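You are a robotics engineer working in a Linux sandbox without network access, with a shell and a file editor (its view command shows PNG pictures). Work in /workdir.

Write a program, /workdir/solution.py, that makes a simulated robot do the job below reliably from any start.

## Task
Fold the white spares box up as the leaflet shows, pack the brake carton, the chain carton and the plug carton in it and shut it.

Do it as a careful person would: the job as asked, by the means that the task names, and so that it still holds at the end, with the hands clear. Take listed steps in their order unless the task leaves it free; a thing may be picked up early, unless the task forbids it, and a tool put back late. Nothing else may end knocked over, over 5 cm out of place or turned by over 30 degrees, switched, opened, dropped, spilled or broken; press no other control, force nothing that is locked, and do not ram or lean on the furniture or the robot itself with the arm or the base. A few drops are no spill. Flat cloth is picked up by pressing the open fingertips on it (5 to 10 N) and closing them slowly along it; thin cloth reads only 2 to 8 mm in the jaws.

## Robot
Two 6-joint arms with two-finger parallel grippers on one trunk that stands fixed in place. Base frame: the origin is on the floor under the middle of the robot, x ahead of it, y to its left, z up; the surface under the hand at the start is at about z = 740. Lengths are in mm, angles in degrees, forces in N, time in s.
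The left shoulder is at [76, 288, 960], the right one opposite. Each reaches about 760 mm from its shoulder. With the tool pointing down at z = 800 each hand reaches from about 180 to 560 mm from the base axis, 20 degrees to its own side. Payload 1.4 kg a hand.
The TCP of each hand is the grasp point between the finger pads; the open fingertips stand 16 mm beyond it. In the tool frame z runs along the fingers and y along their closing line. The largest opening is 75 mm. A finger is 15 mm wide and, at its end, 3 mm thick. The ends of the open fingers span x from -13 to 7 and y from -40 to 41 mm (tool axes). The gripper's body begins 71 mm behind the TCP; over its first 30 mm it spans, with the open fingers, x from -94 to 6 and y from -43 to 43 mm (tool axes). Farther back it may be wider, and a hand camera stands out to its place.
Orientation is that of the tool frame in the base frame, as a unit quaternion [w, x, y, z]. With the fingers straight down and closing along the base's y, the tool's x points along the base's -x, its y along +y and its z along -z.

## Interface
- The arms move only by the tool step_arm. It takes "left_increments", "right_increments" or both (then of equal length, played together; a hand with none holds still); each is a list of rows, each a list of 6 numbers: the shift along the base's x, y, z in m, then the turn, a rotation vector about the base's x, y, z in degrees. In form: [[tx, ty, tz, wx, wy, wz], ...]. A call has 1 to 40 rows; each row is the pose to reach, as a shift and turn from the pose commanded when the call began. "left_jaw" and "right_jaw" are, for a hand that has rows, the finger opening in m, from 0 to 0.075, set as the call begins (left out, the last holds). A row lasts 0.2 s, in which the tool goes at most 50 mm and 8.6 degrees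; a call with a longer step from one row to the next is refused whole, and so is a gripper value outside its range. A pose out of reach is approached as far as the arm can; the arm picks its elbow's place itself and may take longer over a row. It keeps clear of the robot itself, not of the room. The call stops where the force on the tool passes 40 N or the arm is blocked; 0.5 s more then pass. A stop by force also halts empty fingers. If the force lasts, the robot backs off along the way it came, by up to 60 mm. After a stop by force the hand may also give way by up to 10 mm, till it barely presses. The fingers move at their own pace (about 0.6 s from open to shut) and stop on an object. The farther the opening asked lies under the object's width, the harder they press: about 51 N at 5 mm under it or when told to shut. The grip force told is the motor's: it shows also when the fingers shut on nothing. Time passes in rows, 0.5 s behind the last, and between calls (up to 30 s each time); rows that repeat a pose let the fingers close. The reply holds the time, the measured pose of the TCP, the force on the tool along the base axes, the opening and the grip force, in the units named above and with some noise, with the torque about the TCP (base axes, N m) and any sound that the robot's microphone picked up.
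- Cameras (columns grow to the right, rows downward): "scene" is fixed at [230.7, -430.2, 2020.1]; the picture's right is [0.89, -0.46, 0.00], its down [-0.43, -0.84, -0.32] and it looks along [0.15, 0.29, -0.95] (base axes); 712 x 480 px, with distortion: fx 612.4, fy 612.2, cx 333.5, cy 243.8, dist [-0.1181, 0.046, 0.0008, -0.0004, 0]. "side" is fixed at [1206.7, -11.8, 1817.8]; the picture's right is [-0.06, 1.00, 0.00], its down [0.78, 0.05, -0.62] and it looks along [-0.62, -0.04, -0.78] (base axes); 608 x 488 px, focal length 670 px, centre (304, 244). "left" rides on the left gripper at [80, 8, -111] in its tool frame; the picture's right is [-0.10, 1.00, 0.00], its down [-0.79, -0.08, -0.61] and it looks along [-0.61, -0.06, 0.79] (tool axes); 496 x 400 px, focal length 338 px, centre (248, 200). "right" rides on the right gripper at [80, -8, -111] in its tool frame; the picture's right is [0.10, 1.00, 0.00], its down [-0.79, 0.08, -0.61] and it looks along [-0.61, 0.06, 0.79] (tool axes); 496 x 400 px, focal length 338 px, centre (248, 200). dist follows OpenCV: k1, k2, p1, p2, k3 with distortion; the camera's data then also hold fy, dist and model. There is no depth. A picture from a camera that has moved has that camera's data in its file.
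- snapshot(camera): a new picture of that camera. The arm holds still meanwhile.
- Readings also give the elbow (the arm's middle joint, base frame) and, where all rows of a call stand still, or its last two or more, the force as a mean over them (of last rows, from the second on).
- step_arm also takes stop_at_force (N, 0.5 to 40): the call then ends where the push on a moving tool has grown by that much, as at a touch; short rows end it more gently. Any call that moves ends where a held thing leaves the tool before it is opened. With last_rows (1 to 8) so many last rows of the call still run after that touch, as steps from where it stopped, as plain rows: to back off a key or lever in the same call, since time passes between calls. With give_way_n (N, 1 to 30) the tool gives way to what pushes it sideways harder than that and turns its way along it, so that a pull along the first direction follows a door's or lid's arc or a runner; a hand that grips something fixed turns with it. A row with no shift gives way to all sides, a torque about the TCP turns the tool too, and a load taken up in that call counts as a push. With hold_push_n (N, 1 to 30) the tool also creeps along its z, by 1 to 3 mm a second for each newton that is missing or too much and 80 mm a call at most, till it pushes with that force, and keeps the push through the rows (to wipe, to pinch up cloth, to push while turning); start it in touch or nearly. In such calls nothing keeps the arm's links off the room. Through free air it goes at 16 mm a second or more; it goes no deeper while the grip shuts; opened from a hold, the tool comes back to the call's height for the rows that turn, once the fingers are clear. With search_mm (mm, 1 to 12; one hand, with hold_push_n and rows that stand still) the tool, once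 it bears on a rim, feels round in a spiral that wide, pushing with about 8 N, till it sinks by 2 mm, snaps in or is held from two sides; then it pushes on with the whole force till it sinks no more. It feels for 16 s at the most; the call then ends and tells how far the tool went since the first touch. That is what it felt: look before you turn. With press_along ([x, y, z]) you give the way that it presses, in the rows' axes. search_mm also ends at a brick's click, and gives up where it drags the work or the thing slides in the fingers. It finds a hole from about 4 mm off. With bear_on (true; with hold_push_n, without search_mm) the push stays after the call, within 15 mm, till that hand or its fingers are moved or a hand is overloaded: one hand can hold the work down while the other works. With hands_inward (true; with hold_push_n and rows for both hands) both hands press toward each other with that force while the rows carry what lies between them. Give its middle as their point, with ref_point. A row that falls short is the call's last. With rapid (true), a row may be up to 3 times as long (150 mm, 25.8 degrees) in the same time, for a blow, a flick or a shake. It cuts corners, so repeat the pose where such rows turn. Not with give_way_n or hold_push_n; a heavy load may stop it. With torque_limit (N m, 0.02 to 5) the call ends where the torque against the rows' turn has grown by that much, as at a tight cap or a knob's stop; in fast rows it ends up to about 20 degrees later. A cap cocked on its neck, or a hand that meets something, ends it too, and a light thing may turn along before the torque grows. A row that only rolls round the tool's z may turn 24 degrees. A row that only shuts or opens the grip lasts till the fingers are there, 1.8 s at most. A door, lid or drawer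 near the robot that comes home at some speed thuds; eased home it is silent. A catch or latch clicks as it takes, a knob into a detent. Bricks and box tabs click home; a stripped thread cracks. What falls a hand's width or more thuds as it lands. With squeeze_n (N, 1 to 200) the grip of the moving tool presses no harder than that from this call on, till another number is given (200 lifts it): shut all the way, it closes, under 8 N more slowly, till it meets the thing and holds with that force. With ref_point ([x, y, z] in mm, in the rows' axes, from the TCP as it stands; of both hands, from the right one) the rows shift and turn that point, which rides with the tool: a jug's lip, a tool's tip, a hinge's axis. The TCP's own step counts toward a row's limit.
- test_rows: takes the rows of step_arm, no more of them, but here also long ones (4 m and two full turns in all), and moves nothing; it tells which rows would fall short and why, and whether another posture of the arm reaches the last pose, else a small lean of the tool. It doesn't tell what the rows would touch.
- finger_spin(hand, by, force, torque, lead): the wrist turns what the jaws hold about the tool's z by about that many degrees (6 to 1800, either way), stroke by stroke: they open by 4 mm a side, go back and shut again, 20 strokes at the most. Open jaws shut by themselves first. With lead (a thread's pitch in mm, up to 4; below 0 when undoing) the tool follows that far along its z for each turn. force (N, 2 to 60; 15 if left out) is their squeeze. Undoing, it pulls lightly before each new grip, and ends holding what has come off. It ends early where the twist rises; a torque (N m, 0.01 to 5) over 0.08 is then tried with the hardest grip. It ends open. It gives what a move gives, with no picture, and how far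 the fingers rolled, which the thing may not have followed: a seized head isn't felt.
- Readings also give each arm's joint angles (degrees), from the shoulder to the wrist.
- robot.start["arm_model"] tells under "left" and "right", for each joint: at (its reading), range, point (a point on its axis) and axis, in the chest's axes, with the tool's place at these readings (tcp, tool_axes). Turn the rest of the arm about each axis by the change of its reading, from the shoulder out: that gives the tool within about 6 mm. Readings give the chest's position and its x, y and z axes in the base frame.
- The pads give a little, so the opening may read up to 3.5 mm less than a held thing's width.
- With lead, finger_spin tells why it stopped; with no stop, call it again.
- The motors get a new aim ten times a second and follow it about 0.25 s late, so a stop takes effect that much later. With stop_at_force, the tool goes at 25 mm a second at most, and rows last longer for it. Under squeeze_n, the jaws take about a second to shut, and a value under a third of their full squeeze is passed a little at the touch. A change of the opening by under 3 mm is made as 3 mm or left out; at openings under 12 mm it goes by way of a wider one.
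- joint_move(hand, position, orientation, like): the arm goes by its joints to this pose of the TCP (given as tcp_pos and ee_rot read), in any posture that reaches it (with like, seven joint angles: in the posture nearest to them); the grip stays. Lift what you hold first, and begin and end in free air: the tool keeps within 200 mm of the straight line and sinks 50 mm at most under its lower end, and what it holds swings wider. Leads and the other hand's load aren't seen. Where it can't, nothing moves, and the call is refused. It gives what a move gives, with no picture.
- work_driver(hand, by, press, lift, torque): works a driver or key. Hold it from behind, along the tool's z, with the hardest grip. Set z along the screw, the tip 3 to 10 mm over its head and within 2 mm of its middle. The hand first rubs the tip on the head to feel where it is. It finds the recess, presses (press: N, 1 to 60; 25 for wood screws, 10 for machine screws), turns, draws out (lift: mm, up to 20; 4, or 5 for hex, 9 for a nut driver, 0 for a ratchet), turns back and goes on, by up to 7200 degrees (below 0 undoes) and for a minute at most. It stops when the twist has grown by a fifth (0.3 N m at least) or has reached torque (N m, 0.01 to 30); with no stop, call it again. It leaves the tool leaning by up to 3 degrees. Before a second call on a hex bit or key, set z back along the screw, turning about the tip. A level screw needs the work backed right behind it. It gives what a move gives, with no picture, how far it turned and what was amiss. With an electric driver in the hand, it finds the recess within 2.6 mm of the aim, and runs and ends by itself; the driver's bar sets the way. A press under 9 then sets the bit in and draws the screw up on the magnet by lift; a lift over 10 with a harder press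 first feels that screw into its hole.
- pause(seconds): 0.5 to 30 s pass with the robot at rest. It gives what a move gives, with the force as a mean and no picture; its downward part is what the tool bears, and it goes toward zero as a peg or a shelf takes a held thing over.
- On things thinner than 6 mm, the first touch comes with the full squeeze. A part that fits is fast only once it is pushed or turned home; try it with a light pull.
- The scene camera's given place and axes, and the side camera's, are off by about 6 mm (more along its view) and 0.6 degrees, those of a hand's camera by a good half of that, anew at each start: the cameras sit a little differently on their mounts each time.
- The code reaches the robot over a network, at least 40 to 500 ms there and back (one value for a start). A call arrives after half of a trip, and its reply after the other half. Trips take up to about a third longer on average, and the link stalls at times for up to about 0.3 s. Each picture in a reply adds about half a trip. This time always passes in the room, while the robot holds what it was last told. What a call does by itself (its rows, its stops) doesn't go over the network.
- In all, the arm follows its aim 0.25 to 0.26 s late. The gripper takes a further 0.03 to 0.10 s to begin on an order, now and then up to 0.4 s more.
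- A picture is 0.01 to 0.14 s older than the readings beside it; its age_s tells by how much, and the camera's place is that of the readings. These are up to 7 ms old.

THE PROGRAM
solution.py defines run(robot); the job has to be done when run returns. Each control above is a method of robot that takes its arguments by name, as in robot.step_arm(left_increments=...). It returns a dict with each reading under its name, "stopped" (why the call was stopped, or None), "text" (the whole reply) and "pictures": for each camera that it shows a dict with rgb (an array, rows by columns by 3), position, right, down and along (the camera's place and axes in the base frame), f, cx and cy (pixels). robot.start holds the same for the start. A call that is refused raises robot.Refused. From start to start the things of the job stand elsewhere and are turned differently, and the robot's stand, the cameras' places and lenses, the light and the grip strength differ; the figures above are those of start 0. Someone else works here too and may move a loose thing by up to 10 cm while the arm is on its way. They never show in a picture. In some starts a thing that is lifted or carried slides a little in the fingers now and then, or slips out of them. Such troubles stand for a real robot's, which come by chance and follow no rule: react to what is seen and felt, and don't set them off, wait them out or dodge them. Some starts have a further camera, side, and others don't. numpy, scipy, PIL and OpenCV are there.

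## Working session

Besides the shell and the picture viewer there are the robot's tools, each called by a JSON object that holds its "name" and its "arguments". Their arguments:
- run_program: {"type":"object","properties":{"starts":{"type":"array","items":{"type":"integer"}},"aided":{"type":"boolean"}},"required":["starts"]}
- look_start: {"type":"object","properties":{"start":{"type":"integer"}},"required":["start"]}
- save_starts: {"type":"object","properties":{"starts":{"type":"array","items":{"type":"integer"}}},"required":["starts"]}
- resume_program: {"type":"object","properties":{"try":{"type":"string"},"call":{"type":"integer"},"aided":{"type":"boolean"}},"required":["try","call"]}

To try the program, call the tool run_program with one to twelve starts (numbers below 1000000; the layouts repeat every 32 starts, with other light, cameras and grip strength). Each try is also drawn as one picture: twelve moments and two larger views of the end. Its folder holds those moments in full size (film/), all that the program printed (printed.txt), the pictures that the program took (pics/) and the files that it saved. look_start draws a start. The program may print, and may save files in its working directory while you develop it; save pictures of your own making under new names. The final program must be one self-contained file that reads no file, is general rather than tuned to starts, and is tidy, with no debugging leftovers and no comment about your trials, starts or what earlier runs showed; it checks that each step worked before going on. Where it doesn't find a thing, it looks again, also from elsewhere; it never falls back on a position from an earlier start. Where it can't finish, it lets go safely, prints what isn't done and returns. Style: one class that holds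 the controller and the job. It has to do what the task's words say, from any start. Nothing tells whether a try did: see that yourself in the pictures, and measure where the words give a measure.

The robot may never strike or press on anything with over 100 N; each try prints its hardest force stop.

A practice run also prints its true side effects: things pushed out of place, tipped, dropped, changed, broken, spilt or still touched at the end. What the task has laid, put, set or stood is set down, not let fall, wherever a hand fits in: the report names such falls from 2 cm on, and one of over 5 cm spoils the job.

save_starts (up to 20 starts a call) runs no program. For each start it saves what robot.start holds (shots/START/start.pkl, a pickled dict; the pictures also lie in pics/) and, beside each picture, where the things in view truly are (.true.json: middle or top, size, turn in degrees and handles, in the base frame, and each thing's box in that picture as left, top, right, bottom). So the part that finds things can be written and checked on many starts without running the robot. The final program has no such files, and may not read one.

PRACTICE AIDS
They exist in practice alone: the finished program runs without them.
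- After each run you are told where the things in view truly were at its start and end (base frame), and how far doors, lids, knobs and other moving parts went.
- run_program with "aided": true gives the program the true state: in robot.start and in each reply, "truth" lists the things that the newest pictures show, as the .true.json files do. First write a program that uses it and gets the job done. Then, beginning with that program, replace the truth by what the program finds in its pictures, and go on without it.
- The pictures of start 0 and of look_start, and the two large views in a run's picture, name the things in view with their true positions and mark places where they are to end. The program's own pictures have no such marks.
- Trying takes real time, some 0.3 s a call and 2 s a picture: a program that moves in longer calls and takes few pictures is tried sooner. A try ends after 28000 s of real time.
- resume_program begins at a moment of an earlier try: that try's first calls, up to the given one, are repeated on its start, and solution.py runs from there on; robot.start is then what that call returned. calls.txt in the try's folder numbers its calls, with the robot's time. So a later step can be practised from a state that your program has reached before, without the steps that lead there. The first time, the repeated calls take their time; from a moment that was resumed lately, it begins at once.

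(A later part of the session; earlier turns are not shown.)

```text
truly, at the end (base frame, mm): white spares box middle [373.0, 265.0, 741.0], turned -105.0 degrees; brake carton middle [340.0, -69.0, 762.0], turned -99.0 degrees; white spares box inside top [375.0, 265.0, 743.0], turned -105.0 degrees; chain carton middle [423.0, -88.0, 761.0], turned -109.0 degrees; plug carton middle [506.0, -107.0, 763.0], turned -100.0 degrees; white spares box right side middle [342.0, 149.0, 741.0], turned to 0.0 degrees (shut 90.0, open 0.0); white spares box right front ear middle [243.0, 176.0, 741.0], turned to -0.0 degrees (shut 90.0, open 0.0); white spares box front wall middle [276.0, 292.0, 741.0], turned to -0.0 degrees (shut 90.0, open 0.0); white spares box wall top middle [250.0, 299.0, 741.0], turned to -0.0 degrees (shut 90.0, open 0.0); white spares box right back ear middle [438.0, 123.0, 741.0], turned to 0.0 degrees (shut 90.0, open 0.0); white spares box back wall middle [471.0, 239.0, 741.0], turned to -0.0 degrees (shut 90.0, open 0.0); white spares box inner wall middle [224.0, 306.0, 741.0], turned to -0.0 degrees (shut 90.0, open 0.0); white spares box left side middle [405.0, 382.0, 741.0], turned to 0.0 degrees (shut 90.0, open 0.0); white spares box left front ear middle [306.0, 408.0, 741.0], turned to -0.0 degrees (shut 90.0, open 0.0); white spares box left back ear middle [502.0, 355.0, 741.0], turned to 0.0 degrees (shut 90.0, open 0.0); white spares box right lid wing middle [537.0, 106.0, 741.0], turned to 0.0 degrees (shut 90.0, open 0.0)
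truly, parts that move: white spares box right side turns from 90 (shut) to 0 (open) degrees: 0 at the start, 0 to 0 on the way, 0 at the end; white spares box right front ear turns from 90 (shut) to 0 (open) degrees: -0 at the start, -0 to -0 on the way, -0 at the end; white spares box front wall turns from 90 (shut) to 0 (open) degrees: -0 at the start, -0 to -0 on the way, -0 at the end; white spares box wall top turns from 90 (shut) to 0 (open) degrees: -0 at the start, -0 to -0 on the way, -0 at the end; white spares box right back ear turns from 90 (shut) to 0 (open) degrees: 0 at the start, 0 to 0 on the way, 0 at the end; white spares box back wall turns from 90 (shut) to 0 (open) degrees: -0 at the start, -0 to -0 on the way, -0 at the end; white spares box inner wall turns from 90 (shut) to 0 (open) degrees: -0 at the start, -0 to -0 on the way, -0 at the end; white spares box left side turns from 90 (shut) to 0 (open) degrees: 0 at the start, 0 to 0 on the way, 0 at the end
Traceback solution.py", line 1842, in call
    s.keep(); r=super().call(control,**a); s.note(r); s.calls+=1
    ~~~~~~^^
  File "solution.py", line 1834, in keep
    s.hist[s.calls]=pickle.dumps({k:(v if k!='reply' else {a:b for a,b in v.items() if a not in('pictures','truth')}) for k,v in s.__dict__.items() if k not in('robot','hist')})
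                    ~~~~~~~~~~~~^^^^^^^^^^^^^^^^^^^^^^^^^^^^^^^^^^^^^^^^^^^^^^^^^^^^^^^^^^^^^^^^^^^^^^^^^^^^^^^^^^^^^^^^^^^^^^^^^^^^^^^^^^^^^^^^^^^^^^^^^^^^^^^^^^^^^^^^^^^^^^^^^
AttributeError: Can't get local object 'job.<locals>.hook.<locals>.new'

Traceback (most recent call last):
  File "solution.py", line 1872, in run
    s.finish()
    ~~~~~~~~^^
  File "solution.py", line 1836, in finish
    open('log.txt','w').write('\n'.join(LOG)+'\n'); s.keep(); pickle.dump(s.hist,open('states.pkl','wb'))
                                                    ~~~~~~^^
  File "solution.py", line 1834, in keep
    s.hist[s.calls]=pickle.dumps({k:(v if k!='reply' else {a:b for a,b in v.items() if a not in('pictures','truth')}) for k,v in s.__dict__.items() if k not in('robot','hist')})
                    ~~~~~~~~~~~~^^^^^^^^^^^^^^^^^^^^^^^^^^^^^^^^^^^^^^^^^^^^^^^^^^^^^^^^^^^^^^^^^^^^^^^^^^^^^^^^^^^^^^^^^^^^^^^^^^^^^^^^^^^^^^^^^^^^^^^^^^^^^^^^^^^^^^^^^^^^^^^^^
AttributeError: Can't get local object 'job.<locals>.hook.<locals>.new'

start 45: the program crashed; ended at 0 s after 0 calls; force stops 0; side effects: none; picture: runs/088_start45/film.png
truly, at the start (base frame, mm): white spares box middle [397.0, 111.0, 741.0], turned -88.0 degrees; brake carton middle [489.0, -150.0, 762.0], turned 101.0 degrees; white spares box inside top [399.0, 111.0, 743.0], turned -88.0 degrees; chain carton middle [405.0, -161.0, 761.0], turned 91.0 degrees; plug carton middle [321.0, -171.0, 763.0], turned 100.0 degrees; white spares box wall top middle [269.0, 105.0, 741.0], turned to -0.0 degrees (shut 90.0, open 0.0); white spares box inner wall middle [242.0, 104.0, 741.0], turned to -0.0 degrees (shut 90.0, open 0.0); white spares box front wall middle [296.0, 106.0, 741.0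], turned to -0.0 degrees (shut 90.0, open 0.0); white spares box right front ear middle [300.0, -14.0, 741.0], turned to -0.0 degrees (shut 90.0, open 0.0); spares board middle [410.0, -160.0, 746.0], turned 97.0 degrees; white spares box left front ear middle [289.0, 227.0, 741.0], turned to -0.0 degrees (shut 90.0, open 0.0); white spares box right side middle [402.0, -10.0, 741.0], turned to 0.0 degrees (shut 90.0, open 0.0); white spares box left side middle [392.0, 231.0, 741.0], turned to 0.0 degrees (shut 90.0, open 0.0); white spares box back wall middle [498.0, 115.0, 741.0], turned to -0.0 degrees (shut 90.0, open 0.0); white spares box right back ear middle [502.0, -5.0, 741.0], turned to 0.0 degrees (shut 90.0, open 0.0); white spares box left back ear middle [492.0, 235.0, 741.0], turned to 0.0 degrees (shut 90.0, open 0.0)
truly, at the end (base frame, mm): white spares box middle [397.0, 111.0, 741.0], turned -88.0 degrees; brake carton middle [489.0, -150.0, 762.0], turned 101.0 degrees; white spares box inside top [399.0, 111.0, 743.0], turned -88.0 degrees; chain carton middle [405.0, -161.0, 761.0], turned 91.0 degrees; plug carton middle [321.0, -171.0, 763.0], turned 100.0 degrees; white spares box wall top middle [269.0, 105.0, 741.0], turned to -0.0 degrees (shut 90.0, open 0.0); white spares box inner wall middle [242.0, 104.0, 741.0], turned to -0.0 degrees (shut 90.0, open 0.0); white spares box front wall middle [296.0, 106.0, 741.0], turned to -0.0 degrees (shut 90.0, open 0.0); white spares box right front ear middle [300.0, -14.0, 741.0], turned to -0.0 degrees (shut 90.0, open 0.0); spares board middle [410.0, -160.0, 746.0], turned 97.0 degrees; white spares box left front ear middle [289.0, 227.0, 741.0], turned to -0.0 degrees (shut 90.0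, open 0.0); white spares box right side middle [402.0, -10.0, 741.0], turned to 0.0 degrees (shut 90.0, open 0.0); white spares box left side middle [392.0, 231.0, 741.0], turned to 0.0 degrees (shut 90.0, open 0.0); white spares box back wall middle [498.0, 115.0, 741.0], turned to -0.0 degrees (shut 90.0, open 0.0); white spares box right back ear middle [502.0, -5.0, 741.0], turned to 0.0 degrees (shut 90.0, open 0.0); white spares box left back ear middle [492.0, 235.0, 741.0], turned to 0.0 degrees (shut 90.0, open 0.0)
truly, parts that move: white spares box wall top turns from 90 (shut) to 0 (open) degrees: -0 at the start, -0 to -0 on the way, -0 at the end; white spares box inner wall turns from 90 (shut) to 0 (open) degrees: -0 at the start, -0 to -0 on the way, -0 at the end; white spares box front wall turns from 90 (shut) to 0 (open) degrees: -0 at the start, -0 to -0 on the way, -0 at the end; white spares box right front ear turns from 90 (shut) to 0 (open) degrees: -0 at the start, -0 to -0 on the way, -0 at the end; white spares box left front ear turns from 90 (shut) to 0 (open) degrees: -0 at the start, -0 to -0 on the way, -0 at the end; white spares box right side turns from 90 (shut) to 0 (open) degrees: 0 at the start, 0 to 0 on the way, 0 at the end; white spares box left side turns from 90 (shut) to 0 (open) degrees: 0 at the start, 0 to 0 on the way, 0 at the end; white spares box back wall turns from 90 (shut) to 0 (open) degrees: -0 at the start, -0 to -0 on the way, -0 at the end
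Traceback solution.py", line 1842, in call
    s.keep(); r=super().call(control,**a); s.note(r); s.calls+=1
    ~~~~~~^^
  File "solution.py", line 1834, in keep
    s.hist[s.calls]=pickle.dumps({k:(v if k!='reply' else {a:b for a,b in v.items() if a not in('pictures','truth')}) for k,v in s.__dict__.items() if k not in('robot','hist')})
                    ~~~~~~~~~~~~^^^^^^^^^^^^^^^^^^^^^^^^^^^^^^^^^^^^^^^^^^^^^^^^^^^^^^^^^^^^^^^^^^^^^^^^^^^^^^^^^^^^^^^^^^^^^^^^^^^^^^^^^^^^^^^^^^^^^^^^^^^^^^^^^^^^^^^^^^^^^^^^^
AttributeError: Can't get local object 'job.<locals>.hook.<locals>.new'

Traceback (most recent call last):
  File "solution.py", line 1872, in run
    s.finish()
    ~~~~~~~~^^
  File "solution.py", line 1836, in finish
    open('log.txt','w').write('\n'.join(LOG)+'\n'); s.keep(); pickle.dump(s.hist,open('states.pkl','wb'))
                                                    ~~~~~~^^
  File "solution.py", line 1834, in keep
    s.hist[s.calls]=pickle.dumps({k:(v if k!='reply' else {a:b for a,b in v.items() if a not in('pictures','truth')}) for k,v in s.__dict__.items() if k not in('robot','hist')})
                    ~~~~~~~~~~~~^^^^^^^^^^^^^^^^^^^^^^^^^^^^^^^^^^^^^^^^^^^^^^^^^^^^^^^^^^^^^^^^^^^^^^^^^^^^^^^^^^^^^^^^^^^^^^^^^^^^^^^^^^^^^^^^^^^^^^^^^^^^^^^^^^^^^^^^^^^^^^^^^
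AttributeError: Can't get local object 'job.<locals>.hook.<locals>.new'

start 46: the program crashed; ended at 0 s after 0 calls; force stops 0; side effects: none; picture: runs/088_start46/film.png
truly, at the start (base frame, mm): white spares box middle [390.0, 134.0, 741.0], turned -60.0 degrees; brake carton middle [452.0, -107.0, 762.0], turned 125.0 degrees; white spares box inside top [392.0, 135.0, 743.0], turned -60.0 degrees; chain carton middle [379.0, -150.0, 761.0], turned 115.0 degrees; plug carton middle [306.0, -194.0, 763.0], turned 124.0 degrees; white spares box front wall middle [303.0, 84.0, 741.0], turned to -0.0 degrees (shut 90.0, open 0.0); white spares box wall top middle [279.0, 70.0, 741.0], turned to -0.0 degrees (shut 90.0, open 0.0); white spares box left front ear middle [241.0, 188.0, 741.0], turned to -0.0 degrees (shut 90.0, open 0.0); white spares box inner wall middle [255.0, 57.0, 741.0], turned to 0.0 degrees (shut 90.0, open 0.0); white spares box left side middle [330.0, 239.0, 741.0], turned to 0.0 degrees (shut 90.0, open 0.0); white spares box right front ear middle [361.0, -22.0, 741.0], turned to -0.0 degrees (shut 90.0, open 0.0); white spares box back wall middle [478.0, 184.0, 741.0], turned to -0.0 degrees (shut 90.0, open 0.0); white spares box right side middle [450.0, 29.0, 741.0], turned to 0.0 degrees (shut 90.0, open 0.0); white spares box left back ear middle [418.0, 288.0, 741.0], turned to 0.0 degrees (shut 90.0, open 0.0); white spares box right back ear middle [537.0, 79.0, 741.0], turned to 0.0 degrees (shut 90.0, open 0.0); white spares box lid middle [561.0, 231.0, 741.0], turned to 0.0 degrees (shut 90.0, open 0.0)
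truly, at the end (base frame, mm): white spares box middle [390.0, 134.0, 741.0], turned -60.0 degrees; brake carton middle [452.0, -107.0, 762.0], turned 125.0 degrees; white spares box inside top [392.0, 135.0, 743.0], turned -60.0 degrees; chain carton middle [379.0, -150.0, 761.0], turned 115.0 degrees; plug carton middle [306.0, -194.0, 763.0], turned 124.0 degrees; white spares box front wall middle [303.0, 84.0, 741.0], turned to -0.0 degrees (shut 90.0, open 0.0); white spares box wall top middle [279.0, 70.0, 741.0], turned to -0.0 degrees (shut 90.0, open 0.0); white spares box left front ear middle [241.0, 188.0, 741.0], turned to -0.0 degrees (shut 90.0, open 0.0); white spares box inner wall middle [255.0, 57.0, 741.0], turned to 0.0 degrees (shut 90.0, open 0.0); white spares box left side middle [330.0, 239.0, 741.0], turned to 0.0 degrees (shut 90.0, open 0.0); white spares box right front ear middle [361.0, -22.0, 741.0], turned to -0.0 degrees (shut 90.0, open 0.0); white spares box back wall middle [478.0, 184.0, 741.0], turned to -0.0 degrees (shut 90.0, open 0.0); white spares box right side middle [450.0, 29.0, 741.0], turned to 0.0 degrees (shut 90.0, open 0.0); white spares box left back ear middle [418.0, 288.0, 741.0], turned to 0.0 degrees (shut 90.0, open 0.0); white spares box right back ear middle [537.0, 79.0, 741.0], turned to 0.0 degrees (shut 90.0, open 0.0); white spares box lid middle [561.0, 231.0, 741.0], turned to 0.0 degrees (shut 90.0, open 0.0)
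truly, parts that move: white spares box front wall turns from 90 (shut) to 0 (open) degrees: -0 at the start, -0 to -0 on the way, -0 at the end; white spares box wall top turns from 90 (shut) to 0 (open) degrees: -0 at the start, -0 to -0 on the way, -0 at the end; white spares box left front ear turns from 90 (shut) to 0 (open) degrees: -0 at the start, -0 to -0 on the way, -0 at the end; white spares box inner wall turns from 90 (shut) to 0 (open) degrees: 0 at the start, 0 to 0 on the way, 0 at the end; white spares box left side turns from 90 (shut) to 0 (open) degrees: 0 at the start, 0 to 0 on the way, 0 at the end; white spares box right front ear turns from 90 (shut) to 0 (open) degrees: -0 at the start, -0 to -0 on the way, -0 at the end; white spares box back wall turns from 90 (shut) to 0 (open) degrees: -0 at the start, -0 to -0 on the way, -0 at the end; white spares box right side turns from 90 (shut) to 0 (open) degrees: 0 at the start, 0 to 0 on the way, 0 at the end
Traceback solution.py", line 1842, in call
    s.keep(); r=super().call(control,**a); s.note(r); s.calls+=1
    ~~~~~~^^
  File "solution.py", line 1834, in keep
    s.hist[s.calls]=pickle.dumps({k:(v if k!='reply' else {a:b for a,b in v.items() if a not in('pictures','truth')}) for k,v in s.__dict__.items() if k not in('robot','hist')})
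                    ~~~~~~~~~~~~^^^^^^^^^^^^^^^^^^^^^^^^^^^^^^^^^^^^^^^^^^^^^^^^^^^^^^^^^^^^^^^^^^^^^^^^^^^^^^^^^^^^^^^^^^^^^^^^^^^^^^^^^^^^^^^^^^^^^^^^^^^^^^^^^^^^^^^^^^^^^^^^^
AttributeError: Can't get local object 'job.<locals>.hook.<locals>.new'

Traceback (most recent call last):
  File "solution.py", line 1872, in run
    s.finish()
    ~~~~~~~~^^
  File "solution.py", line 1836, in finish
    open('log.txt','w').write('\n'.join(LOG)+'\n'); s.keep(); pickle.dump(s.hist,open('states.pkl','wb'))
                                                    ~~~~~~^^
  File "solution.py", line 1834, in keep
    s.hist[s.calls]=pickle.dumps({k:(v if k!='reply' else {a:b for a,b in v.items() if a not in('pictures','truth')}) for k,v in s.__dict__.items() if k not in('robot','hist')})
                    ~~~~~~~~~~~~^^^^^^^^^^^^^^^^^^^^^^^^^^^^^^^^^^^^^^^^^^^^^^^^^^^^^^^^^^^^^^^^^^^^^^^^^^^^^^^^^^^^^^^^^^^^^^^^^^^^^^^^^^^^^^^^^^^^^^^^^^^^^^^^^^^^^^^^^^^^^^^^^
AttributeError: Can't get local object 'job.<locals>.hook.<locals>.new'

start 47: the program crashed; ended at 0 s after 0 calls; force stops 0; side effects: none; picture: runs/088_start47/film.png
truly, at the start (base frame, mm): white spares box middle [362.0, 111.0, 741.0], turned -99.0 degrees; brake carton middle [515.0, -139.0, 762.0], turned 180.0 degrees; white spares box inside top [363.0, 111.0, 743.0], turned -99.0 degrees; chain carton middle [509.0, -224.0, 761.0], turned 170.0 degrees; plug carton middle [503.0, -309.0, 763.0], turned 179.0 degrees; white spares box right front ear middle [242.0, 8.0, 741.0], turned to -0.0 degrees (shut 90.0, open 0.0); white spares box right side middle [343.0, -8.0, 741.0], turned to 0.0 degrees (shut 90.0, open 0.0); white spares box front wall middle [262.0, 127.0,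 741.0], turned to -0.0 degrees (shut 90.0, open 0.0); white spares box wall top middle [235.0, 131.0, 741.0], turned to -0.0 degrees (shut 90.0, open 0.0); white spares box inner wall middle [208.0, 135.0, 741.0], turned to -0.0 degrees (shut 90.0, open 0.0); white spares box right back ear middle [442.0, -23.0, 741.0], turned to 0.0 degrees (shut 90.0, open 0.0); white spares box back wall middle [461.0, 96.0, 741.0], turned to -0.0 degrees (shut 90.0, open 0.0); white spares box left front ear middle [279.0, 246.0, 741.0], turned to -0.0 degrees (shut 90.0, open 0.0); white spares box left side middle [380.0, 230.0, 741.0], turned to 0.0 degrees (shut 90.0, open 0.0); white spares box left back ear middle [479.0, 215.0, 741.0], turned to 0.0 degrees (shut 90.0, open 0.0); white spares box right lid wing middle [542.0, -28.0, 741.0], turned to 0.0 degrees (shut 90.0, open 0.0)
truly, at the end (base frame, mm): white spares box middle [362.0, 111.0, 741.0], turned -99.0 degrees; brake carton middle [515.0, -139.0, 762.0], turned 180.0 degrees; white spares box inside top [363.0, 111.0, 743.0], turned -99.0 degrees; chain carton middle [509.0, -224.0, 761.0], turned 170.0 degrees; plug carton middle [503.0, -309.0, 763.0], turned 179.0 degrees; white spares box right front ear middle [242.0, 8.0, 741.0], turned to -0.0 degrees (shut 90.0, open 0.0); white spares box right side middle [343.0, -8.0, 741.0], turned to 0.0 degrees (shut 90.0, open 0.0); white spares box front wall middle [262.0, 127.0, 741.0], turned to -0.0 degrees (shut 90.0, open 0.0); white spares box wall top middle [235.0, 131.0, 741.0], turned to -0.0 degrees (shut 90.0, open 0.0); white spares box inner wall middle [208.0, 135.0, 741.0], turned to -0.0 degrees (shut 90.0, open 0.0); white spares box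 right back ear middle [442.0, -23.0, 741.0], turned to 0.0 degrees (shut 90.0, open 0.0); white spares box back wall middle [461.0, 96.0, 741.0], turned to -0.0 degrees (shut 90.0, open 0.0); white spares box left front ear middle [279.0, 246.0, 741.0], turned to -0.0 degrees (shut 90.0, open 0.0); white spares box left side middle [380.0, 230.0, 741.0], turned to 0.0 degrees (shut 90.0, open 0.0); white spares box left back ear middle [479.0, 215.0, 741.0], turned to 0.0 degrees (shut 90.0, open 0.0); white spares box right lid wing middle [542.0, -28.0, 741.0], turned to 0.0 degrees (shut 90.0, open 0.0)
truly, parts that move: white spares box right front ear turns from 90 (shut) to 0 (open) degrees: -0 at the start, -0 to -0 on the way, -0 at the end; white spares box right side turns from 90 (shut) to 0 (open) degrees: 0 at the start, 0 to 0 on the way, 0 at the end; white spares box front wall turns from 90 (shut) to 0 (open) degrees: -0 at the start, -0 to -0 on the way, -0 at the end; white spares box wall top turns from 90 (shut) to 0 (open) degrees: -0 at the start, -0 to -0 on the way, -0 at the end; white spares box inner wall turns from 90 (shut) to 0 (open) degrees: -0 at the start, -0 to -0 on the way, -0 at the end; white spares box right back ear turns from 90 (shut) to 0 (open) degrees: 0 at the start, 0 to 0 on the way, 0 at the end; white spares box back wall turns from 90 (shut) to 0 (open) degrees: -0 at the start, -0 to -0 on the way, -0 at the end; white spares box left front ear turns from 90 (shut) to 0 (open) degrees: -0 at the start, -0 to -0 on the way, -0 at the end
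Traceback solution.py", line 1842, in call
    s.keep(); r=super().call(control,**a); s.note(r); s.calls+=1
    ~~~~~~^^
  File "solution.py", line 1834, in keep
    s.hist[s.calls]=pickle.dumps({k:(v if k!='reply' else {a:b for a,b in v.items() if a not in('pictures','truth')}) for k,v in s.__dict__.items() if k not in('robot','hist')})
                    ~~~~~~~~~~~~^^^^^^^^^^^^^^^^^^^^^^^^^^^^^^^^^^^^^^^^^^^^^^^^^^^^^^^^^^^^^^^^^^^^^^^^^^^^^^^^^^^^^^^^^^^^^^^^^^^^^^^^^^^^^^^^^^^^^^^^^^^^^^^^^^^^^^^^^^^^^^^^^
AttributeError: Can't get local object 'job.<locals>.hook.<locals>.new'

Traceback (most recent call last):
  File "solution.py", line 1872, in run
    s.finish()
    ~~~~~~~~^^
  File "solution.py", line 1836, in finish
    open('log.txt','w').write('\n'.join(LOG)+'\n'); s.keep(); pickle.dump(s.hist,open('states.pkl','wb'))
                                                    ~~~~~~^^
  File "solution.py", line 1834, in keep
    s.hist[s.calls]=pickle.dumps({k:(v if k!='reply' else {a:b for a,b in v.items() if a not in('pictures','truth')}) for k,v in s.__dict__.items() if k not in('robot','hist')})
                    ~~~~~~~~~~~~^^^^^^^^^^^^^^^^^^^^^^^^^^^^^^^^^^^^^^^^^^^^^^^^^^^^^^^^^^^^^^^^^^^^^^^^^^^^^^^^^^^^^^^^^^^^^^^^^^^^^^^^^^^^^^^^^^^^^^^^^^^^^^^^^^^^^^^^^^^^^^^^^
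AttributeError: Can't get local object 'job.<locals>.hook.<locals>.new'

start 48: the program crashed; ended at 0 s after 0 calls; force stops 0; side effects: none; picture: runs/088_start48/film.png
truly, at the start (base frame, mm): white spares box middle [354.0, 87.0, 741.0], turned -120.0 degrees; brake carton middle [367.0, -193.0, 762.0], turned -145.0 degrees; white spares box inside top [355.0, 86.0, 743.0], turned -120.0 degrees; chain carton middle [410.0, -266.0, 761.0], turned -155.0 degrees; plug carton middle [454.0, -339.0, 763.0], turned -146.0 degrees; spares board middle [408.0, -262.0, 746.0], turned -149.0 degrees; white spares box right front ear middle [205.0, 34.0, 741.0], turned to -0.0 degrees (shut 90.0, open 0.0); white spares box front wall middle [266.0, 137.0, 741.0], turned to -0.0 degrees (shut 90.0, open 0.0); white spares box right side middle [293.0, -17.0, 741.0], turned to 0.0 degrees (shut 90.0, open 0.0); white spares box right lid wing middle [471.0, -108.0, 741.0], turned to 0.0 degrees (shut 90.0, open 0.0); white spares box wall top middle [243.0, 151.0, 741.0], turned to -0.0 degrees (shut 90.0, open 0.0); white spares box inner wall middle [220.0, 165.0, 741.0], turned to 0.0 degrees (shut 90.0, open 0.0); white spares box right back ear middle [380.0, -68.0, 741.0], turned to 0.0 degrees (shut 90.0, open 0.0); white spares box back wall middle [441.0, 36.0, 741.0], turned to -0.0 degrees (shut 90.0, open 0.0); white spares box left front ear middle [326.0, 243.0, 741.0], turned to -0.0 degrees (shut 90.0, open 0.0); white spares box left side middle [414.0, 191.0, 741.0], turned to 0.0 degrees (shut 90.0, open 0.0)
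truly, at the end (base frame, mm): white spares box middle [354.0, 87.0, 741.0], turned -120.0 degrees; brake carton middle [367.0, -193.0, 762.0], turned -145.0 degrees; white spares box inside top [355.0, 86.0, 743.0], turned -120.0 degrees; chain carton middle [410.0, -266.0, 761.0], turned -155.0 degrees; plug carton middle [454.0, -339.0, 763.0], turned -146.0 degrees; spares board middle [408.0, -262.0, 746.0], turned -149.0 degrees; white spares box right front ear middle [205.0, 34.0, 741.0], turned to -0.0 degrees (shut 90.0, open 0.0); white spares box front wall middle [266.0, 137.0, 741.0], turned to -0.0 degrees (shut 90.0, open 0.0); white spares box right side middle [293.0, -17.0, 741.0], turned to 0.0 degrees (shut 90.0, open 0.0); white spares box right lid wing middle [471.0, -108.0, 741.0], turned to 0.0 degrees (shut 90.0, open 0.0); white spares box wall top middle [243.0, 151.0, 741.0], turned to -0.0 degrees (shut 90.0, open 0.0); white spares box inner wall middle [220.0, 165.0, 741.0], turned to 0.0 degrees (shut 90.0, open 0.0); white spares box right back ear middle [380.0, -68.0, 741.0], turned to 0.0 degrees (shut 90.0, open 0.0); white spares box back wall middle [441.0, 36.0, 741.0], turned to -0.0 degrees (shut 90.0, open 0.0); white spares box left front ear middle [326.0, 243.0, 741.0], turned to -0.0 degrees (shut 90.0, open 0.0); white spares box left side middle [414.0, 191.0, 741.0], turned to 0.0 degrees (shut 90.0, open 0.0)
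truly, parts that move: white spares box right front ear turns from 90 (shut) to 0 (open) degrees: -0 at the start, -0 to -0 on the way, -0 at the end; white spares box front wall turns from 90 (shut) to 0 (open) degrees: -0 at the start, -0 to -0 on the way, -0 at the end; white spares box right side turns from 90 (shut) to 0 (open) degrees: 0 at the start, 0 to 0 on the way, 0 at the end; white spares box right lid wing turns from 90 (shut) to 0 (open) degrees: 0 at the start, 0 to 0 on the way, 0 at the end; white spares box wall top turns from 90 (shut) to 0 (open) degrees: -0 at the start, -0 to -0 on the way, -0 at the end; white spares box inner wall turns from 90 (shut) to 0 (open) degrees: 0 at the start, 0 to 0 on the way, 0 at the end; white spares box right back ear turns from 90 (shut) to 0 (open) degrees: 0 at the start, 0 to 0 on the way, 0 at the end; white spares box back wall turns from 90 (shut) to 0 (open) degrees: -0 at the start, -0 to -0 on the way, -0 at the end
Traceback solution.py", line 1842, in call
    s.keep(); r=super().call(control,**a); s.note(r); s.calls+=1
    ~~~~~~^^
  File "solution.py", line 1834, in keep
    s.hist[s.calls]=pickle.dumps({k:(v if k!='reply' else {a:b for a,b in v.items() if a not in('pictures','truth')}) for k,v in s.__dict__.items() if k not in('robot','hist')})
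                    ~~~~~~~~~~~~^^^^^^^^^^^^^^^^^^^^^^^^^^^^^^^^^^^^^^^^^^^^^^^^^^^^^^^^^^^^^^^^^^^^^^^^^^^^^^^^^^^^^^^^^^^^^^^^^^^^^^^^^^^^^^^^^^^^^^^^^^^^^^^^^^^^^^^^^^^^^^^^^
AttributeError: Can't get local object 'job.<locals>.hook.<locals>.new'

Traceback (most recent call last):
  File "solution.py", line 1872, in run
    s.finish()
    ~~~~~~~~^^
  File "solution.py", line 1836, in finish
    open('log.txt','w').write('\n'.join(LOG)+'\n'); s.keep(); pickle.dump(s.hist,open('states.pkl','wb'))
                                                    ~~~~~~^^
  File "solution.py", line 1834, in keep
    s.hist[s.calls]=pickle.dumps({k:(v if k!='reply' else {a:b for a,b in v.items() if a not in('pictures','truth')}) for k,v in s.__dict__.items() if k not in('robot','hist')})
                    ~~~~~~~~~~~~^^^^^^^^^^^^^^^^^^^^^^^^^^^^^^^^^^^^^^^^^^^^^^^^^^^^^^^^^^^^^^^^^^^^^^^^^^^^^^^^^^^^^^^^^^^^^^^^^^^^^^^^^^^^^^^^^^^^^^^^^^^^^^^^^^^^^^^^^^^^^^^^^
AttributeError: Can't get local object 'job.<locals>.hook.<locals>.new'

start 51: the program crashed; ended at 0 s after 0 calls; force stops 0; side effects: none; picture: runs/088_start51/film.png
truly, at the start (base frame, mm): white spares box middle [306.0, 228.0, 741.0], turned -55.0 degrees; brake carton middle [346.0, -90.0, 762.0], turned -89.0 degrees; white spares box inside top [307.0, 229.0, 743.0], turned -55.0 degrees; chain carton middle [431.0, -96.0, 761.0], turned -99.0 degrees; plug carton middle [516.0, -101.0, 763.0], turned -90.0 degrees; white spares box right side middle [376.0, 130.0, 741.0], turned to 0.0 degrees (shut 90.0, open 0.0); white spares box right back ear middle [457.0, 188.0, 741.0], turned to 0.0 degrees (shut 90.0, open 0.0); white spares box back wall middle [388.0, 286.0, 741.0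], turned to -0.0 degrees (shut 90.0, open 0.0); white spares box right front ear middle [292.0, 70.0, 741.0], turned to -0.0 degrees (shut 90.0, open 0.0); white spares box front wall middle [224.0, 170.0, 741.0], turned to -0.0 degrees (shut 90.0, open 0.0); white spares box wall top middle [201.0, 154.0, 741.0], turned to -0.0 degrees (shut 90.0, open 0.0); white spares box inner wall middle [179.0, 138.0, 741.0], turned to -0.0 degrees (shut 90.0, open 0.0); white spares box left side middle [236.0, 326.0, 741.0], turned to 0.0 degrees (shut 90.0, open 0.0); white spares box right lid wing middle [532.0, 253.0, 741.0], turned to 0.0 degrees (shut 90.0, open 0.0); white spares box lid middle [466.0, 341.0, 741.0], turned to 0.0 degrees (shut 90.0, open 0.0); white spares box left back ear middle [318.0, 384.0, 741.0], turned to 0.0 degrees (shut 90.0, open 0.0)
truly, at the end (base frame, mm): white spares box middle [306.0, 228.0, 741.0], turned -55.0 degrees; brake carton middle [346.0, -90.0, 762.0], turned -89.0 degrees; white spares box inside top [307.0, 229.0, 743.0], turned -55.0 degrees; chain carton middle [431.0, -96.0, 761.0], turned -99.0 degrees; plug carton middle [516.0, -101.0, 763.0], turned -90.0 degrees; white spares box right side middle [376.0, 130.0, 741.0], turned to 0.0 degrees (shut 90.0, open 0.0); white spares box right back ear middle [457.0, 188.0, 741.0], turned to 0.0 degrees (shut 90.0, open 0.0); white spares box back wall middle [388.0, 286.0, 741.0], turned to -0.0 degrees (shut 90.0, open 0.0); white spares box right front ear middle [292.0, 70.0, 741.0], turned to -0.0 degrees (shut 90.0, open 0.0); white spares box front wall middle [224.0, 170.0, 741.0], turned to -0.0 degrees (shut 90.0, open 0.0); white spares box wall top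 middle [201.0, 154.0, 741.0], turned to -0.0 degrees (shut 90.0, open 0.0); white spares box inner wall middle [179.0, 138.0, 741.0], turned to -0.0 degrees (shut 90.0, open 0.0); white spares box left side middle [236.0, 326.0, 741.0], turned to 0.0 degrees (shut 90.0, open 0.0); white spares box right lid wing middle [532.0, 253.0, 741.0], turned to 0.0 degrees (shut 90.0, open 0.0); white spares box lid middle [466.0, 341.0, 741.0], turned to 0.0 degrees (shut 90.0, open 0.0); white spares box left back ear middle [318.0, 384.0, 741.0], turned to 0.0 degrees (shut 90.0, open 0.0)
truly, parts that move: white spares box right side turns from 90 (shut) to 0 (open) degrees: 0 at the start, 0 to 0 on the way, 0 at the end; white spares box right back ear turns from 90 (shut) to 0 (open) degrees: 0 at the start, 0 to 0 on the way, 0 at the end; white spares box back wall turns from 90 (shut) to 0 (open) degrees: -0 at the start, -0 to -0 on the way, -0 at the end; white spares box right front ear turns from 90 (shut) to 0 (open) degrees: -0 at the start, -0 to -0 on the way, -0 at the end; white spares box front wall turns from 90 (shut) to 0 (open) degrees: -0 at the start, -0 to -0 on the way, -0 at the end; white spares box wall top turns from 90 (shut) to 0 (open) degrees: -0 at the start, -0 to -0 on the way, -0 at the end; white spares box inner wall turns from 90 (shut) to 0 (open) degrees: -0 at the start, -0 to -0 on the way, -0 at the end; white spares box left side turns from 90 (shut) to 0 (open) degrees: 0 at the start, 0 to 0 on the way, 0 at the end
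Traceback solution.py", line 1842, in call
    s.keep(); r=super().call(control,**a); s.note(r); s.calls+=1
    ~~~~~~^^
  File "solution.py", line 1834, in keep
    s.hist[s.calls]=pickle.dumps({k:(v if k!='reply' else {a:b for a,b in v.items() if a not in('pictures','truth')}) for k,v in s.__dict__.items() if k not in('robot','hist')})
                    ~~~~~~~~~~~~^^^^^^^^^^^^^^^^^^^^^^^^^^^^^^^^^^^^^^^^^^^^^^^^^^^^^^^^^^^^^^^^^^^^^^^^^^^^^^^^^^^^^^^^^^^^^^^^^^^^^^^^^^^^^^^^^^^^^^^^^^^^^^^^^^^^^^^^^^^^^^^^^
AttributeError: Can't get local object 'job.<locals>.hook.<locals>.new'

Traceback (most recent call last):
  File "solution.py", line 1872, in run
    s.finish()
    ~~~~~~~~^^
  File "solution.py", line 1836, in finish
    open('log.txt','w').write('\n'.join(LOG)+'\n'); s.keep(); pickle.dump(s.hist,open('states.pkl','wb'))
                                                    ~~~~~~^^
  File "solution.py", line 1834, in keep
    s.hist[s.calls]=pickle.dumps({k:(v if k!='reply' else {a:b for a,b in v.items() if a not in('pictures','truth')}) for k,v in s.__dict__.items() if k not in('robot','hist')})
                    ~~~~~~~~~~~~^^^^^^^^^^^^^^^^^^^^^^^^^^^^^^^^^^^^^^^^^^^^^^^^^^^^^^^^^^^^^^^^^^^^^^^^^^^^^^^^^^^^^^^^^^^^^^^^^^^^^^^^^^^^^^^^^^^^^^^^^^^^^^^^^^^^^^^^^^^^^^^^^
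AttributeError: Can't get local object 'job.<locals>.hook.<locals>.new'

start 54: the program ran to its end; ended at 1085 s after 784 calls; force stops 0; side effects: none; picture: runs/088_start54/film.png
truly, at the start (base frame, mm): white spares box middle [390.0, 103.0, 741.0], turned 24.0 degrees; brake carton middle [412.0, -179.0, 762.0], turned 175.0 degrees; white spares box inside top [390.0, 104.0, 743.0], turned 24.0 degrees; chain carton middle [399.0, -263.0, 761.0], turned 165.0 degrees; plug carton middle [386.0, -347.0, 763.0], turned 174.0 degrees; white spares box left side middle [280.0, 53.0, 741.0], turned to 0.0 degrees (shut 90.0, open 0.0); white spares box left front ear middle [323.0, -40.0, 741.0], turned to -0.0 degrees (shut 90.0, open 0.0); white spares box left back ear middle [239.0, 145.0, 741.0], turned to 0.0 degrees (shut 90.0, open 0.0); white spares box front wall middle [432.0, 11.0, 741.0], turned to -0.0 degrees (shut 90.0, open 0.0); white spares box back wall middle [349.0, 195.0, 741.0], turned to -0.0 degrees (shut 90.0, open 0.0); spares board middle [400.0, -258.0, 746.0], turned 171.0 degrees; white spares box wall top middle [443.0, -14.0, 741.0], turned to -0.0 degrees (shut 90.0, open 0.0); white spares box inner wall middle [454.0, -38.0, 741.0], turned to -0.0 degrees (shut 90.0, open 0.0); white spares box left lid wing middle [208.0, 239.0, 741.0], turned to 0.0 degrees (shut 90.0, open 0.0); white spares box lid middle [310.0, 282.0, 741.0], turned to -0.0 degrees (shut 90.0, open 0.0); white spares box right side middle [500.0, 153.0, 741.0], turned to 0.0 degrees (shut 90.0, open 0.0)
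truly, at the end (base frame, mm): white spares box middle [410.0, 166.0, 741.0], turned 7.0 degrees; brake carton middle [359.0, 163.0, 753.0], turned -83.0 degrees; chain carton middle [417.0, 172.0, 752.0], turned -83.0 degrees; plug carton middle [467.0, 182.0, 754.0], turned -83.0 degrees; spares board middle [400.0, -258.0, 746.0], turned 171.0 degrees; white spares box left back ear middle [333.0, 230.0, 765.0], turned to 89.5 degrees (shut 90.0, open 0.0); white spares box back wall middle [401.0, 243.0, 766.0], turned to 87.3 degrees (shut 90.0, open 0.0); white spares box right back ear middle [470.0, 248.0, 766.0], turned to 89.4 degrees (shut 90.0, open 0.0); white spares box lid middle [409.0, 173.0, 791.0], turned to 91.1 degrees (shut 90.0, open 0.0); white spares box left lid wing middle [319.0, 158.0, 773.0], turned to 93.0 degrees (shut 90.0, open 0.0); white spares box left side middle [315.0, 154.0, 766.0], turned to 91.5 degrees (shut 90.0, open 0.0); white spares box right lid wing middle [500.0, 181.0, 773.0], turned to 93.3 degrees (shut 90.0, open 0.0); white spares box right side middle [506.0, 178.0, 766.0], turned to 89.0 degrees (shut 90.0, open 0.0)
truly, parts that move: white spares box left side turns from 90 (shut) to 0 (open) degrees: 0 at the start, 0 to 151.3 on the way, 91.5 at the end; white spares box left front ear turns from 90 (shut) to 0 (open) degrees: -0 at the start, -40.6 to 144.7 on the way, 89.6 at the end; white spares box left back ear turns from 90 (shut) to 0 (open) degrees: 0 at the start, -41.1 to 145.1 on the way, 89.5 at the end; white spares box front wall turns from 90 (shut) to 0 (open) degrees: -0 at the start, -0.1 to 90.7 on the way, 89.5 at the end; white spares box back wall turns from 90 (shut) to 0 (open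) degrees: -0 at the start, -1.4 to 90.5 on the way, 87.3 at the end; white spares box wall top turns from 90 (shut) to 0 (open) degrees: -0 at the start, -0 to 98.3 on the way, 81.4 at the end; white spares box inner wall turns from 90 (shut) to 0 (open) degrees: -0 at the start, -0 to 109.9 on the way, 97.6 at the end; white spares box left lid wing turns from 90 (shut) to 0 (open) degrees: 0 at the start, -0.1 to 158.3 on the way, 93 at the end
The box is folded, packed and shut.

start 55: the program crashed; ended at 0 s after 0 calls; force stops 0; side effects: none; picture: runs/088_start55/film.png
truly, at the start (base frame, mm): white spares box middle [452.0, 261.0, 741.0], turned -88.0 degrees; brake carton middle [493.0, -104.0, 762.0], turned 102.0 degrees; white spares box inside top [453.0, 261.0, 743.0], turned -88.0 degrees; chain carton middle [408.0, -116.0, 761.0], turned 92.0 degrees; plug carton middle [324.0, -128.0, 763.0], turned 101.0 degrees; white spares box front wall middle [351.0, 258.0, 741.0], turned to -0.0 degrees (shut 90.0, open 0.0); white spares box wall top middle [324.0, 257.0, 741.0], turned to -0.0 degrees (shut 90.0, open 0.0); white spares box inner wall middle [297.0, 256.0, 741.0], turned to 0.0 degrees (shut 90.0, open 0.0); white spares box right front ear middle [354.0, 137.0, 741.0], turned to -0.0 degrees (shut 90.0, open 0.0); white spares box right side middle [456.0, 141.0, 741.0], turned to 0.0 degrees (shut 90.0, open 0.0); white spares box left front ear middle [345.0, 378.0, 741.0], turned to -0.0 degrees (shut 90.0, open 0.0); white spares box left side middle [448.0, 382.0, 741.0], turned to 0.0 degrees (shut 90.0, open 0.0); white spares box back wall middle [553.0, 265.0, 741.0], turned to -0.0 degrees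 (shut 90.0, open 0.0); white spares box right back ear middle [556.0, 144.0, 741.0], turned to 0.0 degrees (shut 90.0, open 0.0); white spares box left back ear middle [548.0, 385.0, 741.0], turned to 0.0 degrees (shut 90.0, open 0.0); white spares box lid middle [648.0, 268.0, 741.0], turned to 0.0 degrees (shut 90.0, open 0.0)
truly, at the end (base frame, mm): white spares box middle [452.0, 261.0, 741.0], turned -88.0 degrees; brake carton middle [493.0, -104.0, 762.0], turned 102.0 degrees; white spares box inside top [453.0, 261.0, 743.0], turned -88.0 degrees; chain carton middle [408.0, -116.0, 761.0], turned 92.0 degrees; plug carton middle [324.0, -128.0, 763.0], turned 101.0 degrees; white spares box front wall middle [351.0, 258.0, 741.0], turned to -0.0 degrees (shut 90.0, open 0.0); white spares box wall top middle [324.0, 257.0, 741.0], turned to -0.0 degrees (shut 90.0, open 0.0); white spares box inner wall middle [297.0, 256.0, 741.0], turned to 0.0 degrees (shut 90.0, open 0.0); white spares box right front ear middle [354.0, 137.0, 741.0], turned to -0.0 degrees (shut 90.0, open 0.0); white spares box right side middle [456.0, 141.0, 741.0], turned to 0.0 degrees (shut 90.0, open 0.0); white spares box left front ear middle [345.0, 378.0, 741.0], turned to -0.0 degrees (shut 90.0, open 0.0); white spares box left side middle [448.0, 382.0, 741.0], turned to 0.0 degrees (shut 90.0, open 0.0); white spares box back wall middle [553.0, 265.0, 741.0], turned to -0.0 degrees (shut 90.0, open 0.0); white spares box right back ear middle [556.0, 144.0, 741.0], turned to 0.0 degrees (shut 90.0, open 0.0); white spares box left back ear middle [548.0, 385.0, 741.0], turned to 0.0 degrees (shut 90.0, open 0.0); white spares box lid middle [648.0, 268.0, 741.0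], turned to 0.0 degrees (shut 90.0, open 0.0)
truly, parts that move: white spares box front wall turns from 90 (shut) to 0 (open) degrees: -0 at the start, -0 to -0 on the way, -0 at the end; white spares box wall top turns from 90 (shut) to 0 (open) degrees: -0 at the start, -0 to -0 on the way, -0 at the end; white spares box inner wall turns from 90 (shut) to 0 (open) degrees: 0 at the start, 0 to 0 on the way, 0 at the end; white spares box right front ear turns from 90 (shut) to 0 (open) degrees: -0 at the start, -0 to -0 on the way, -0 at the end; white spares box right side turns from 90 (shut) to 0 (open) degrees: 0 at the start, 0 to 0 on the way, 0 at the end; white spares box left front ear turns from 90 (shut) to 0 (open) degrees: -0 at the start, -0 to -0 on the way, -0 at the end; white spares box left side turns from 90 (shut) to 0 (open) degrees: 0 at the start, 0 to 0 on the way, 0 at the end; white spares box back wall turns from 90 (shut) to 0 (open) degrees: -0 at the start, -0 to -0 on the way, -0 at the end
Traceback solution.py", line 1842, in call
    s.keep(); r=super().call(control,**a); s.note(r); s.calls+=1
    ~~~~~~^^
  File "solution.py", line 1834, in keep
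    s.hist[s.calls]=pickle.dumps({k:(v if k!='reply' else {a:b for a,b in v.items() if a not in('pictures','truth')}) for k,v in s.__dict__.items() if k not in('robot','hist')})
                    ~~~~~~~~~~~~^^^^^^^^^^^^^^^^^^^^^^^^^^^^^^^^^^^^^^^^^^^^^^^^^^^^^^^^^^^^^^^^^^^^^^^^^^^^^^^^^^^^^^^^^^^^^^^^^^^^^^^^^^^^^^^^^^^^^^^^^^^^^^^^^^^^^^^^^^^^^^^^^
AttributeError: Can't get local object 'job.<locals>.hook.<locals>.new'

Traceback (most recent call last):
  File "solution.py", line 1872, in run
    s.finish()
    ~~~~~~~~^^
  File "solution.py", line 1836, in finish
    open('log.txt','w').write('\n'.join(LOG)+'\n'); s.keep(); pickle.dump(s.hist,open('states.pkl','wb'))
                                                    ~~~~~~^^
  File "solution.py", line 1834, in keep
    s.hist[s.calls]=pickle.dumps({k:(v if k!='reply' else {a:b for a,b in v.items() if a not in('pictures','truth')}) for k,v in s.__dict__.items() if k not in('robot','hist')})
                    ~~~~~~~~~~~~^^^^^^^^^^^^^^^^^^^^^^^^^^^^^^^^^^^^^^^^^^^^^^^^^^^^^^^^^^^^^^^^^^^^^^^^^^^^^^^^^^^^^^^^^^^^^^^^^^^^^^^^^^^^^^^^^^^^^^^^^^^^^^^^^^^^^^^^^^^^^^^^^
AttributeError: Can't get local object 'job.<locals>.hook.<locals>.new'

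start 56: the program crashed; ended at 0 s after 0 calls; force stops 0; side effects: none; picture: runs/088_start56/film.png
truly, at the start (base frame, mm): white spares box middle [459.0, 226.0, 741.0], turned -64.0 degrees; brake carton middle [388.0, -139.0, 762.0], turned -98.0 degrees; white spares box inside top [461.0, 227.0, 743.0], turned -64.0 degrees; chain carton middle [472.0, -156.0, 761.0], turned -108.0 degrees; plug carton middle [555.0, -173.0, 763.0], turned -99.0 degrees; white spares box inner wall middle [319.0, 159.0, 741.0], turned to -0.0 degrees (shut 90.0, open 0.0); white spares box wall top middle [344.0, 171.0, 741.0], turned to -0.0 degrees (shut 90.0, open 0.0); white spares box front wall middle [368.0, 183.0, 741.0], turned to -0.0 degrees (shut 90.0, open 0.0); white spares box left front ear middle [314.0, 291.0, 741.0], turned to -0.0 degrees (shut 90.0, open 0.0); white spares box right front ear middle [419.0, 73.0, 741.0], turned to -0.0 degrees (shut 90.0, open 0.0); white spares box left side middle [407.0, 335.0, 741.0], turned to 0.0 degrees (shut 90.0, open 0.0); white spares box right side middle [511.0, 118.0, 741.0], turned to 0.0 degrees (shut 90.0, open 0.0); white spares box back wall middle [550.0, 270.0, 741.0], turned to -0.0 degrees (shut 90.0, open 0.0); white spares box left back ear middle [497.0, 378.0, 741.0], turned to 0.0 degrees (shut 90.0, open 0.0); white spares box right back ear middle [602.0, 161.0, 741.0], turned to 0.0 degrees (shut 90.0, open 0.0); spares board middle [467.0, -155.0, 746.0], turned -102.0 degrees
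truly, at the end (base frame, mm): white spares box middle [459.0, 226.0, 741.0], turned -64.0 degrees; brake carton middle [388.0, -139.0, 762.0], turned -98.0 degrees; white spares box inside top [461.0, 227.0, 743.0], turned -64.0 degrees; chain carton middle [472.0, -156.0, 761.0], turned -108.0 degrees; plug carton middle [555.0, -173.0, 763.0], turned -99.0 degrees; white spares box inner wall middle [319.0, 159.0, 741.0], turned to -0.0 degrees (shut 90.0, open 0.0); white spares box wall top middle [344.0, 171.0, 741.0], turned to -0.0 degrees (shut 90.0, open 0.0); white spares box front wall middle [368.0, 183.0, 741.0], turned to -0.0 degrees (shut 90.0, open 0.0); white spares box left front ear middle [314.0, 291.0, 741.0], turned to -0.0 degrees (shut 90.0, open 0.0); white spares box right front ear middle [419.0, 73.0, 741.0], turned to -0.0 degrees (shut 90.0, open 0.0); white spares box left side middle [407.0, 335.0, 741.0], turned to 0.0 degrees (shut 90.0, open 0.0); white spares box right side middle [511.0, 118.0, 741.0], turned to 0.0 degrees (shut 90.0, open 0.0); white spares box back wall middle [550.0, 270.0, 741.0], turned to -0.0 degrees (shut 90.0, open 0.0); white spares box left back ear middle [497.0, 378.0, 741.0], turned to 0.0 degrees (shut 90.0, open 0.0); white spares box right back ear middle [602.0, 161.0, 741.0], turned to 0.0 degrees (shut 90.0, open 0.0); spares board middle [467.0, -155.0, 746.0], turned -102.0 degrees
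truly, parts that move: white spares box inner wall turns from 90 (shut) to 0 (open) degrees: -0 at the start, -0 to -0 on the way, -0 at the end; white spares box wall top turns from 90 (shut) to 0 (open) degrees: -0 at the start, -0 to -0 on the way, -0 at the end; white spares box front wall turns from 90 (shut) to 0 (open) degrees: -0 at the start, -0 to -0 on the way, -0 at the end; white spares box left front ear turns from 90 (shut) to 0 (open) degrees: -0 at the start, -0 to -0 on the way, -0 at the end; white spares box right front ear turns from 90 (shut) to 0 (open) degrees: -0 at the start, -0 to -0 on the way, -0 at the end; white spares box left side turns from 90 (shut) to 0 (open) degrees: 0 at the start, 0 to 0 on the way, 0 at the end; white spares box right side turns from 90 (shut) to 0 (open) degrees: 0 at the start, 0 to 0 on the way, 0 at the end; white spares box back wall turns from 90 (shut) to 0 (open) degrees: -0 at the start, -0 to -0 on the way, -0 at the end
Traceback solution.py", line 1842, in call
    s.keep(); r=super().call(control,**a); s.note(r); s.calls+=1
    ~~~~~~^^
  File "solution.py", line 1834, in keep
    s.hist[s.calls]=pickle.dumps({k:(v if k!='reply' else {a:b for a,b in v.items() if a not in('pictures','truth')}) for k,v in s.__dict__.items() if k not in('robot','hist')})
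                    ~~~~~~~~~~~~^^^^^^^^^^^^^^^^^^^^^^^^^^^^^^^^^^^^^^^^^^^^^^^^^^^^^^^^^^^^^^^^^^^^^^^^^^^^^^^^^^^^^^^^^^^^^^^^^^^^^^^^^^^^^^^^^^^^^^^^^^^^^^^^^^^^^^^^^^^^^^^^^
AttributeError: Can't get local object 'job.<locals>.hook.<locals>.new'

Traceback (most recent call last):
  File "solution.py", line 1872, in run
    s.finish()
    ~~~~~~~~^^
  File "solution.py", line 1836, in finish
    open('log.txt','w').write('\n'.join(LOG)+'\n'); s.keep(); pickle.dump(s.hist,open('states.pkl','wb'))
                                                    ~~~~~~^^
  File "solution.py", line 1834, in keep
    s.hist[s.calls]=pickle.dumps({k:(v if k!='reply' else {a:b for a,b in v.items() if a not in('pictures','truth')}) for k,v in s.__dict__.items() if k not in('robot','hist')})
                    ~~~~~~~~~~~~^^^^^^^^^^^^^^^^^^^^^^^^^^^^^^^^^^^^^^^^^^^^^^^^^^^^^^^^^^^^^^^^^^^^^^^^^^^^^^^^^^^^^^^^^^^^^^^^^^^^^^^^^^^^^^^^^^^^^^^^^^^^^^^^^^^^^^^^^^^^^^^^^
AttributeError: Can't get local object 'job.<locals>.hook.<locals>.new'

start 58: the program ran to its end; ended at 1013 s after 733 calls; force stops 0; side effects: none; picture: runs/088_start58/film.png
truly, at the start (base frame, mm): white spares box middle [358.0, 90.0, 741.0], turned -100.0 degrees; brake carton middle [397.0, -354.0, 762.0], turned 6.0 degrees; white spares box inside top [359.0, 90.0, 743.0], turned -100.0 degrees; chain carton middle [394.0, -270.0, 761.0], turned -4.0 degrees; plug carton middle [390.0, -185.0, 763.0], turned 5.0 degrees; white spares box right front ear middle [237.0, -12.0, 741.0], turned to -0.0 degrees (shut 90.0, open 0.0); white spares box right side middle [338.0, -29.0, 741.0], turned to 0.0 degrees (shut 90.0, open 0.0); spares board middle [394.0, -275.0, 746.0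], turned 2.0 degrees; white spares box front wall middle [258.0, 107.0, 741.0], turned to -0.0 degrees (shut 90.0, open 0.0); white spares box wall top middle [231.0, 111.0, 741.0], turned to -0.0 degrees (shut 90.0, open 0.0); white spares box inner wall middle [205.0, 116.0, 741.0], turned to -0.0 degrees (shut 90.0, open 0.0); white spares box right back ear middle [437.0, -45.0, 741.0], turned to 0.0 degrees (shut 90.0, open 0.0); white spares box back wall middle [457.0, 73.0, 741.0], turned to -0.0 degrees (shut 90.0, open 0.0); white spares box left front ear middle [277.0, 226.0, 741.0], turned to -0.0 degrees (shut 90.0, open 0.0); white spares box left side middle [378.0, 209.0, 741.0], turned to 0.0 degrees (shut 90.0, open 0.0); white spares box right lid wing middle [536.0, -52.0, 741.0], turned to 0.0 degrees (shut 90.0, open 0.0)
truly, at the end (base frame, mm): white spares box middle [402.0, 161.0, 741.0], turned 7.0 degrees; brake carton middle [352.0, 154.0, 753.0], turned 97.0 degrees; white spares box inside top [402.0, 163.0, 743.0], turned 7.0 degrees; chain carton middle [410.0, 164.0, 752.0], turned 97.0 degrees; plug carton middle [459.0, 167.0, 754.0], turned 96.0 degrees; spares board middle [394.0, -275.0, 746.0], turned 2.0 degrees; white spares box left back ear middle [325.0, 226.0, 765.0], turned to 89.5 degrees (shut 90.0, open 0.0); white spares box back wall middle [393.0, 238.0, 766.0], turned to 88.3 degrees (shut 90.0, open 0.0); white spares box right back ear middle [462.0, 242.0, 766.0], turned to 89.4 degrees (shut 90.0, open 0.0); white spares box lid middle [401.0, 167.0, 790.0], turned to 91.6 degrees (shut 90.0, open 0.0); white spares box left lid wing middle [311.0, 153.0, 771.0], turned to 93.6 degrees (shut 90.0, open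 0.0); white spares box left side middle [307.0, 149.0, 766.0], turned to 91.5 degrees (shut 90.0, open 0.0); white spares box right lid wing middle [492.0, 175.0, 771.0], turned to 92.7 degrees (shut 90.0, open 0.0); orange t-shirt middle [653.0, -402.0, 775.0], its own corners (two of the hem, then the upper outer ends) [[648.0, -483.0, 742.0], [630.0, -407.0, 741.0], [751.0, -386.0, 741.0], [580.0, -463.0, 743.0]], the middle of its top edge [706.0, -311.0, 742.0], 17% lying open; white spares box right side middle [498.0, 173.0, 766.0], turned to 89.1 degrees (shut 90.0, open 0.0)
truly, parts that move: white spares box right front ear turns from 90 (shut) to 0 (open) degrees: -0 at the start, -45.3 to 150.5 on the way, 89.6 at the end; white spares box right side turns from 90 (shut) to 0 (open) degrees: 0 at the start, 0 to 152.5 on the way, 89.1 at the end; white spares box front wall turns from 90 (shut) to 0 (open) degrees: -0 at the start, -0.3 to 90.7 on the way, 89.5 at the end; white spares box wall top turns from 90 (shut) to 0 (open) degrees: -0 at the start, -0 to 98.5 on the way, 79.1 at the end; white spares box inner wall turns from 90 (shut) to 0 (open) degrees: -0 at the start, -0 to 110.3 on the way, 99.9 at the end; white spares box right back ear turns from 90 (shut) to 0 (open) degrees: 0 at the start, -45.7 to 138.5 on the way, 89.4 at the end; white spares box back wall turns from 90 (shut) to 0 (open) degrees: -0 at the start, -1.3 to 90.5 on the way, 88.3 at the end; white spares box left front ear turns from 90 (shut) to 0 (open) degrees: -0 at the start, -42.5 to 140.5 on the way, 89.6 at the end
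The box is folded, packed and shut.
```

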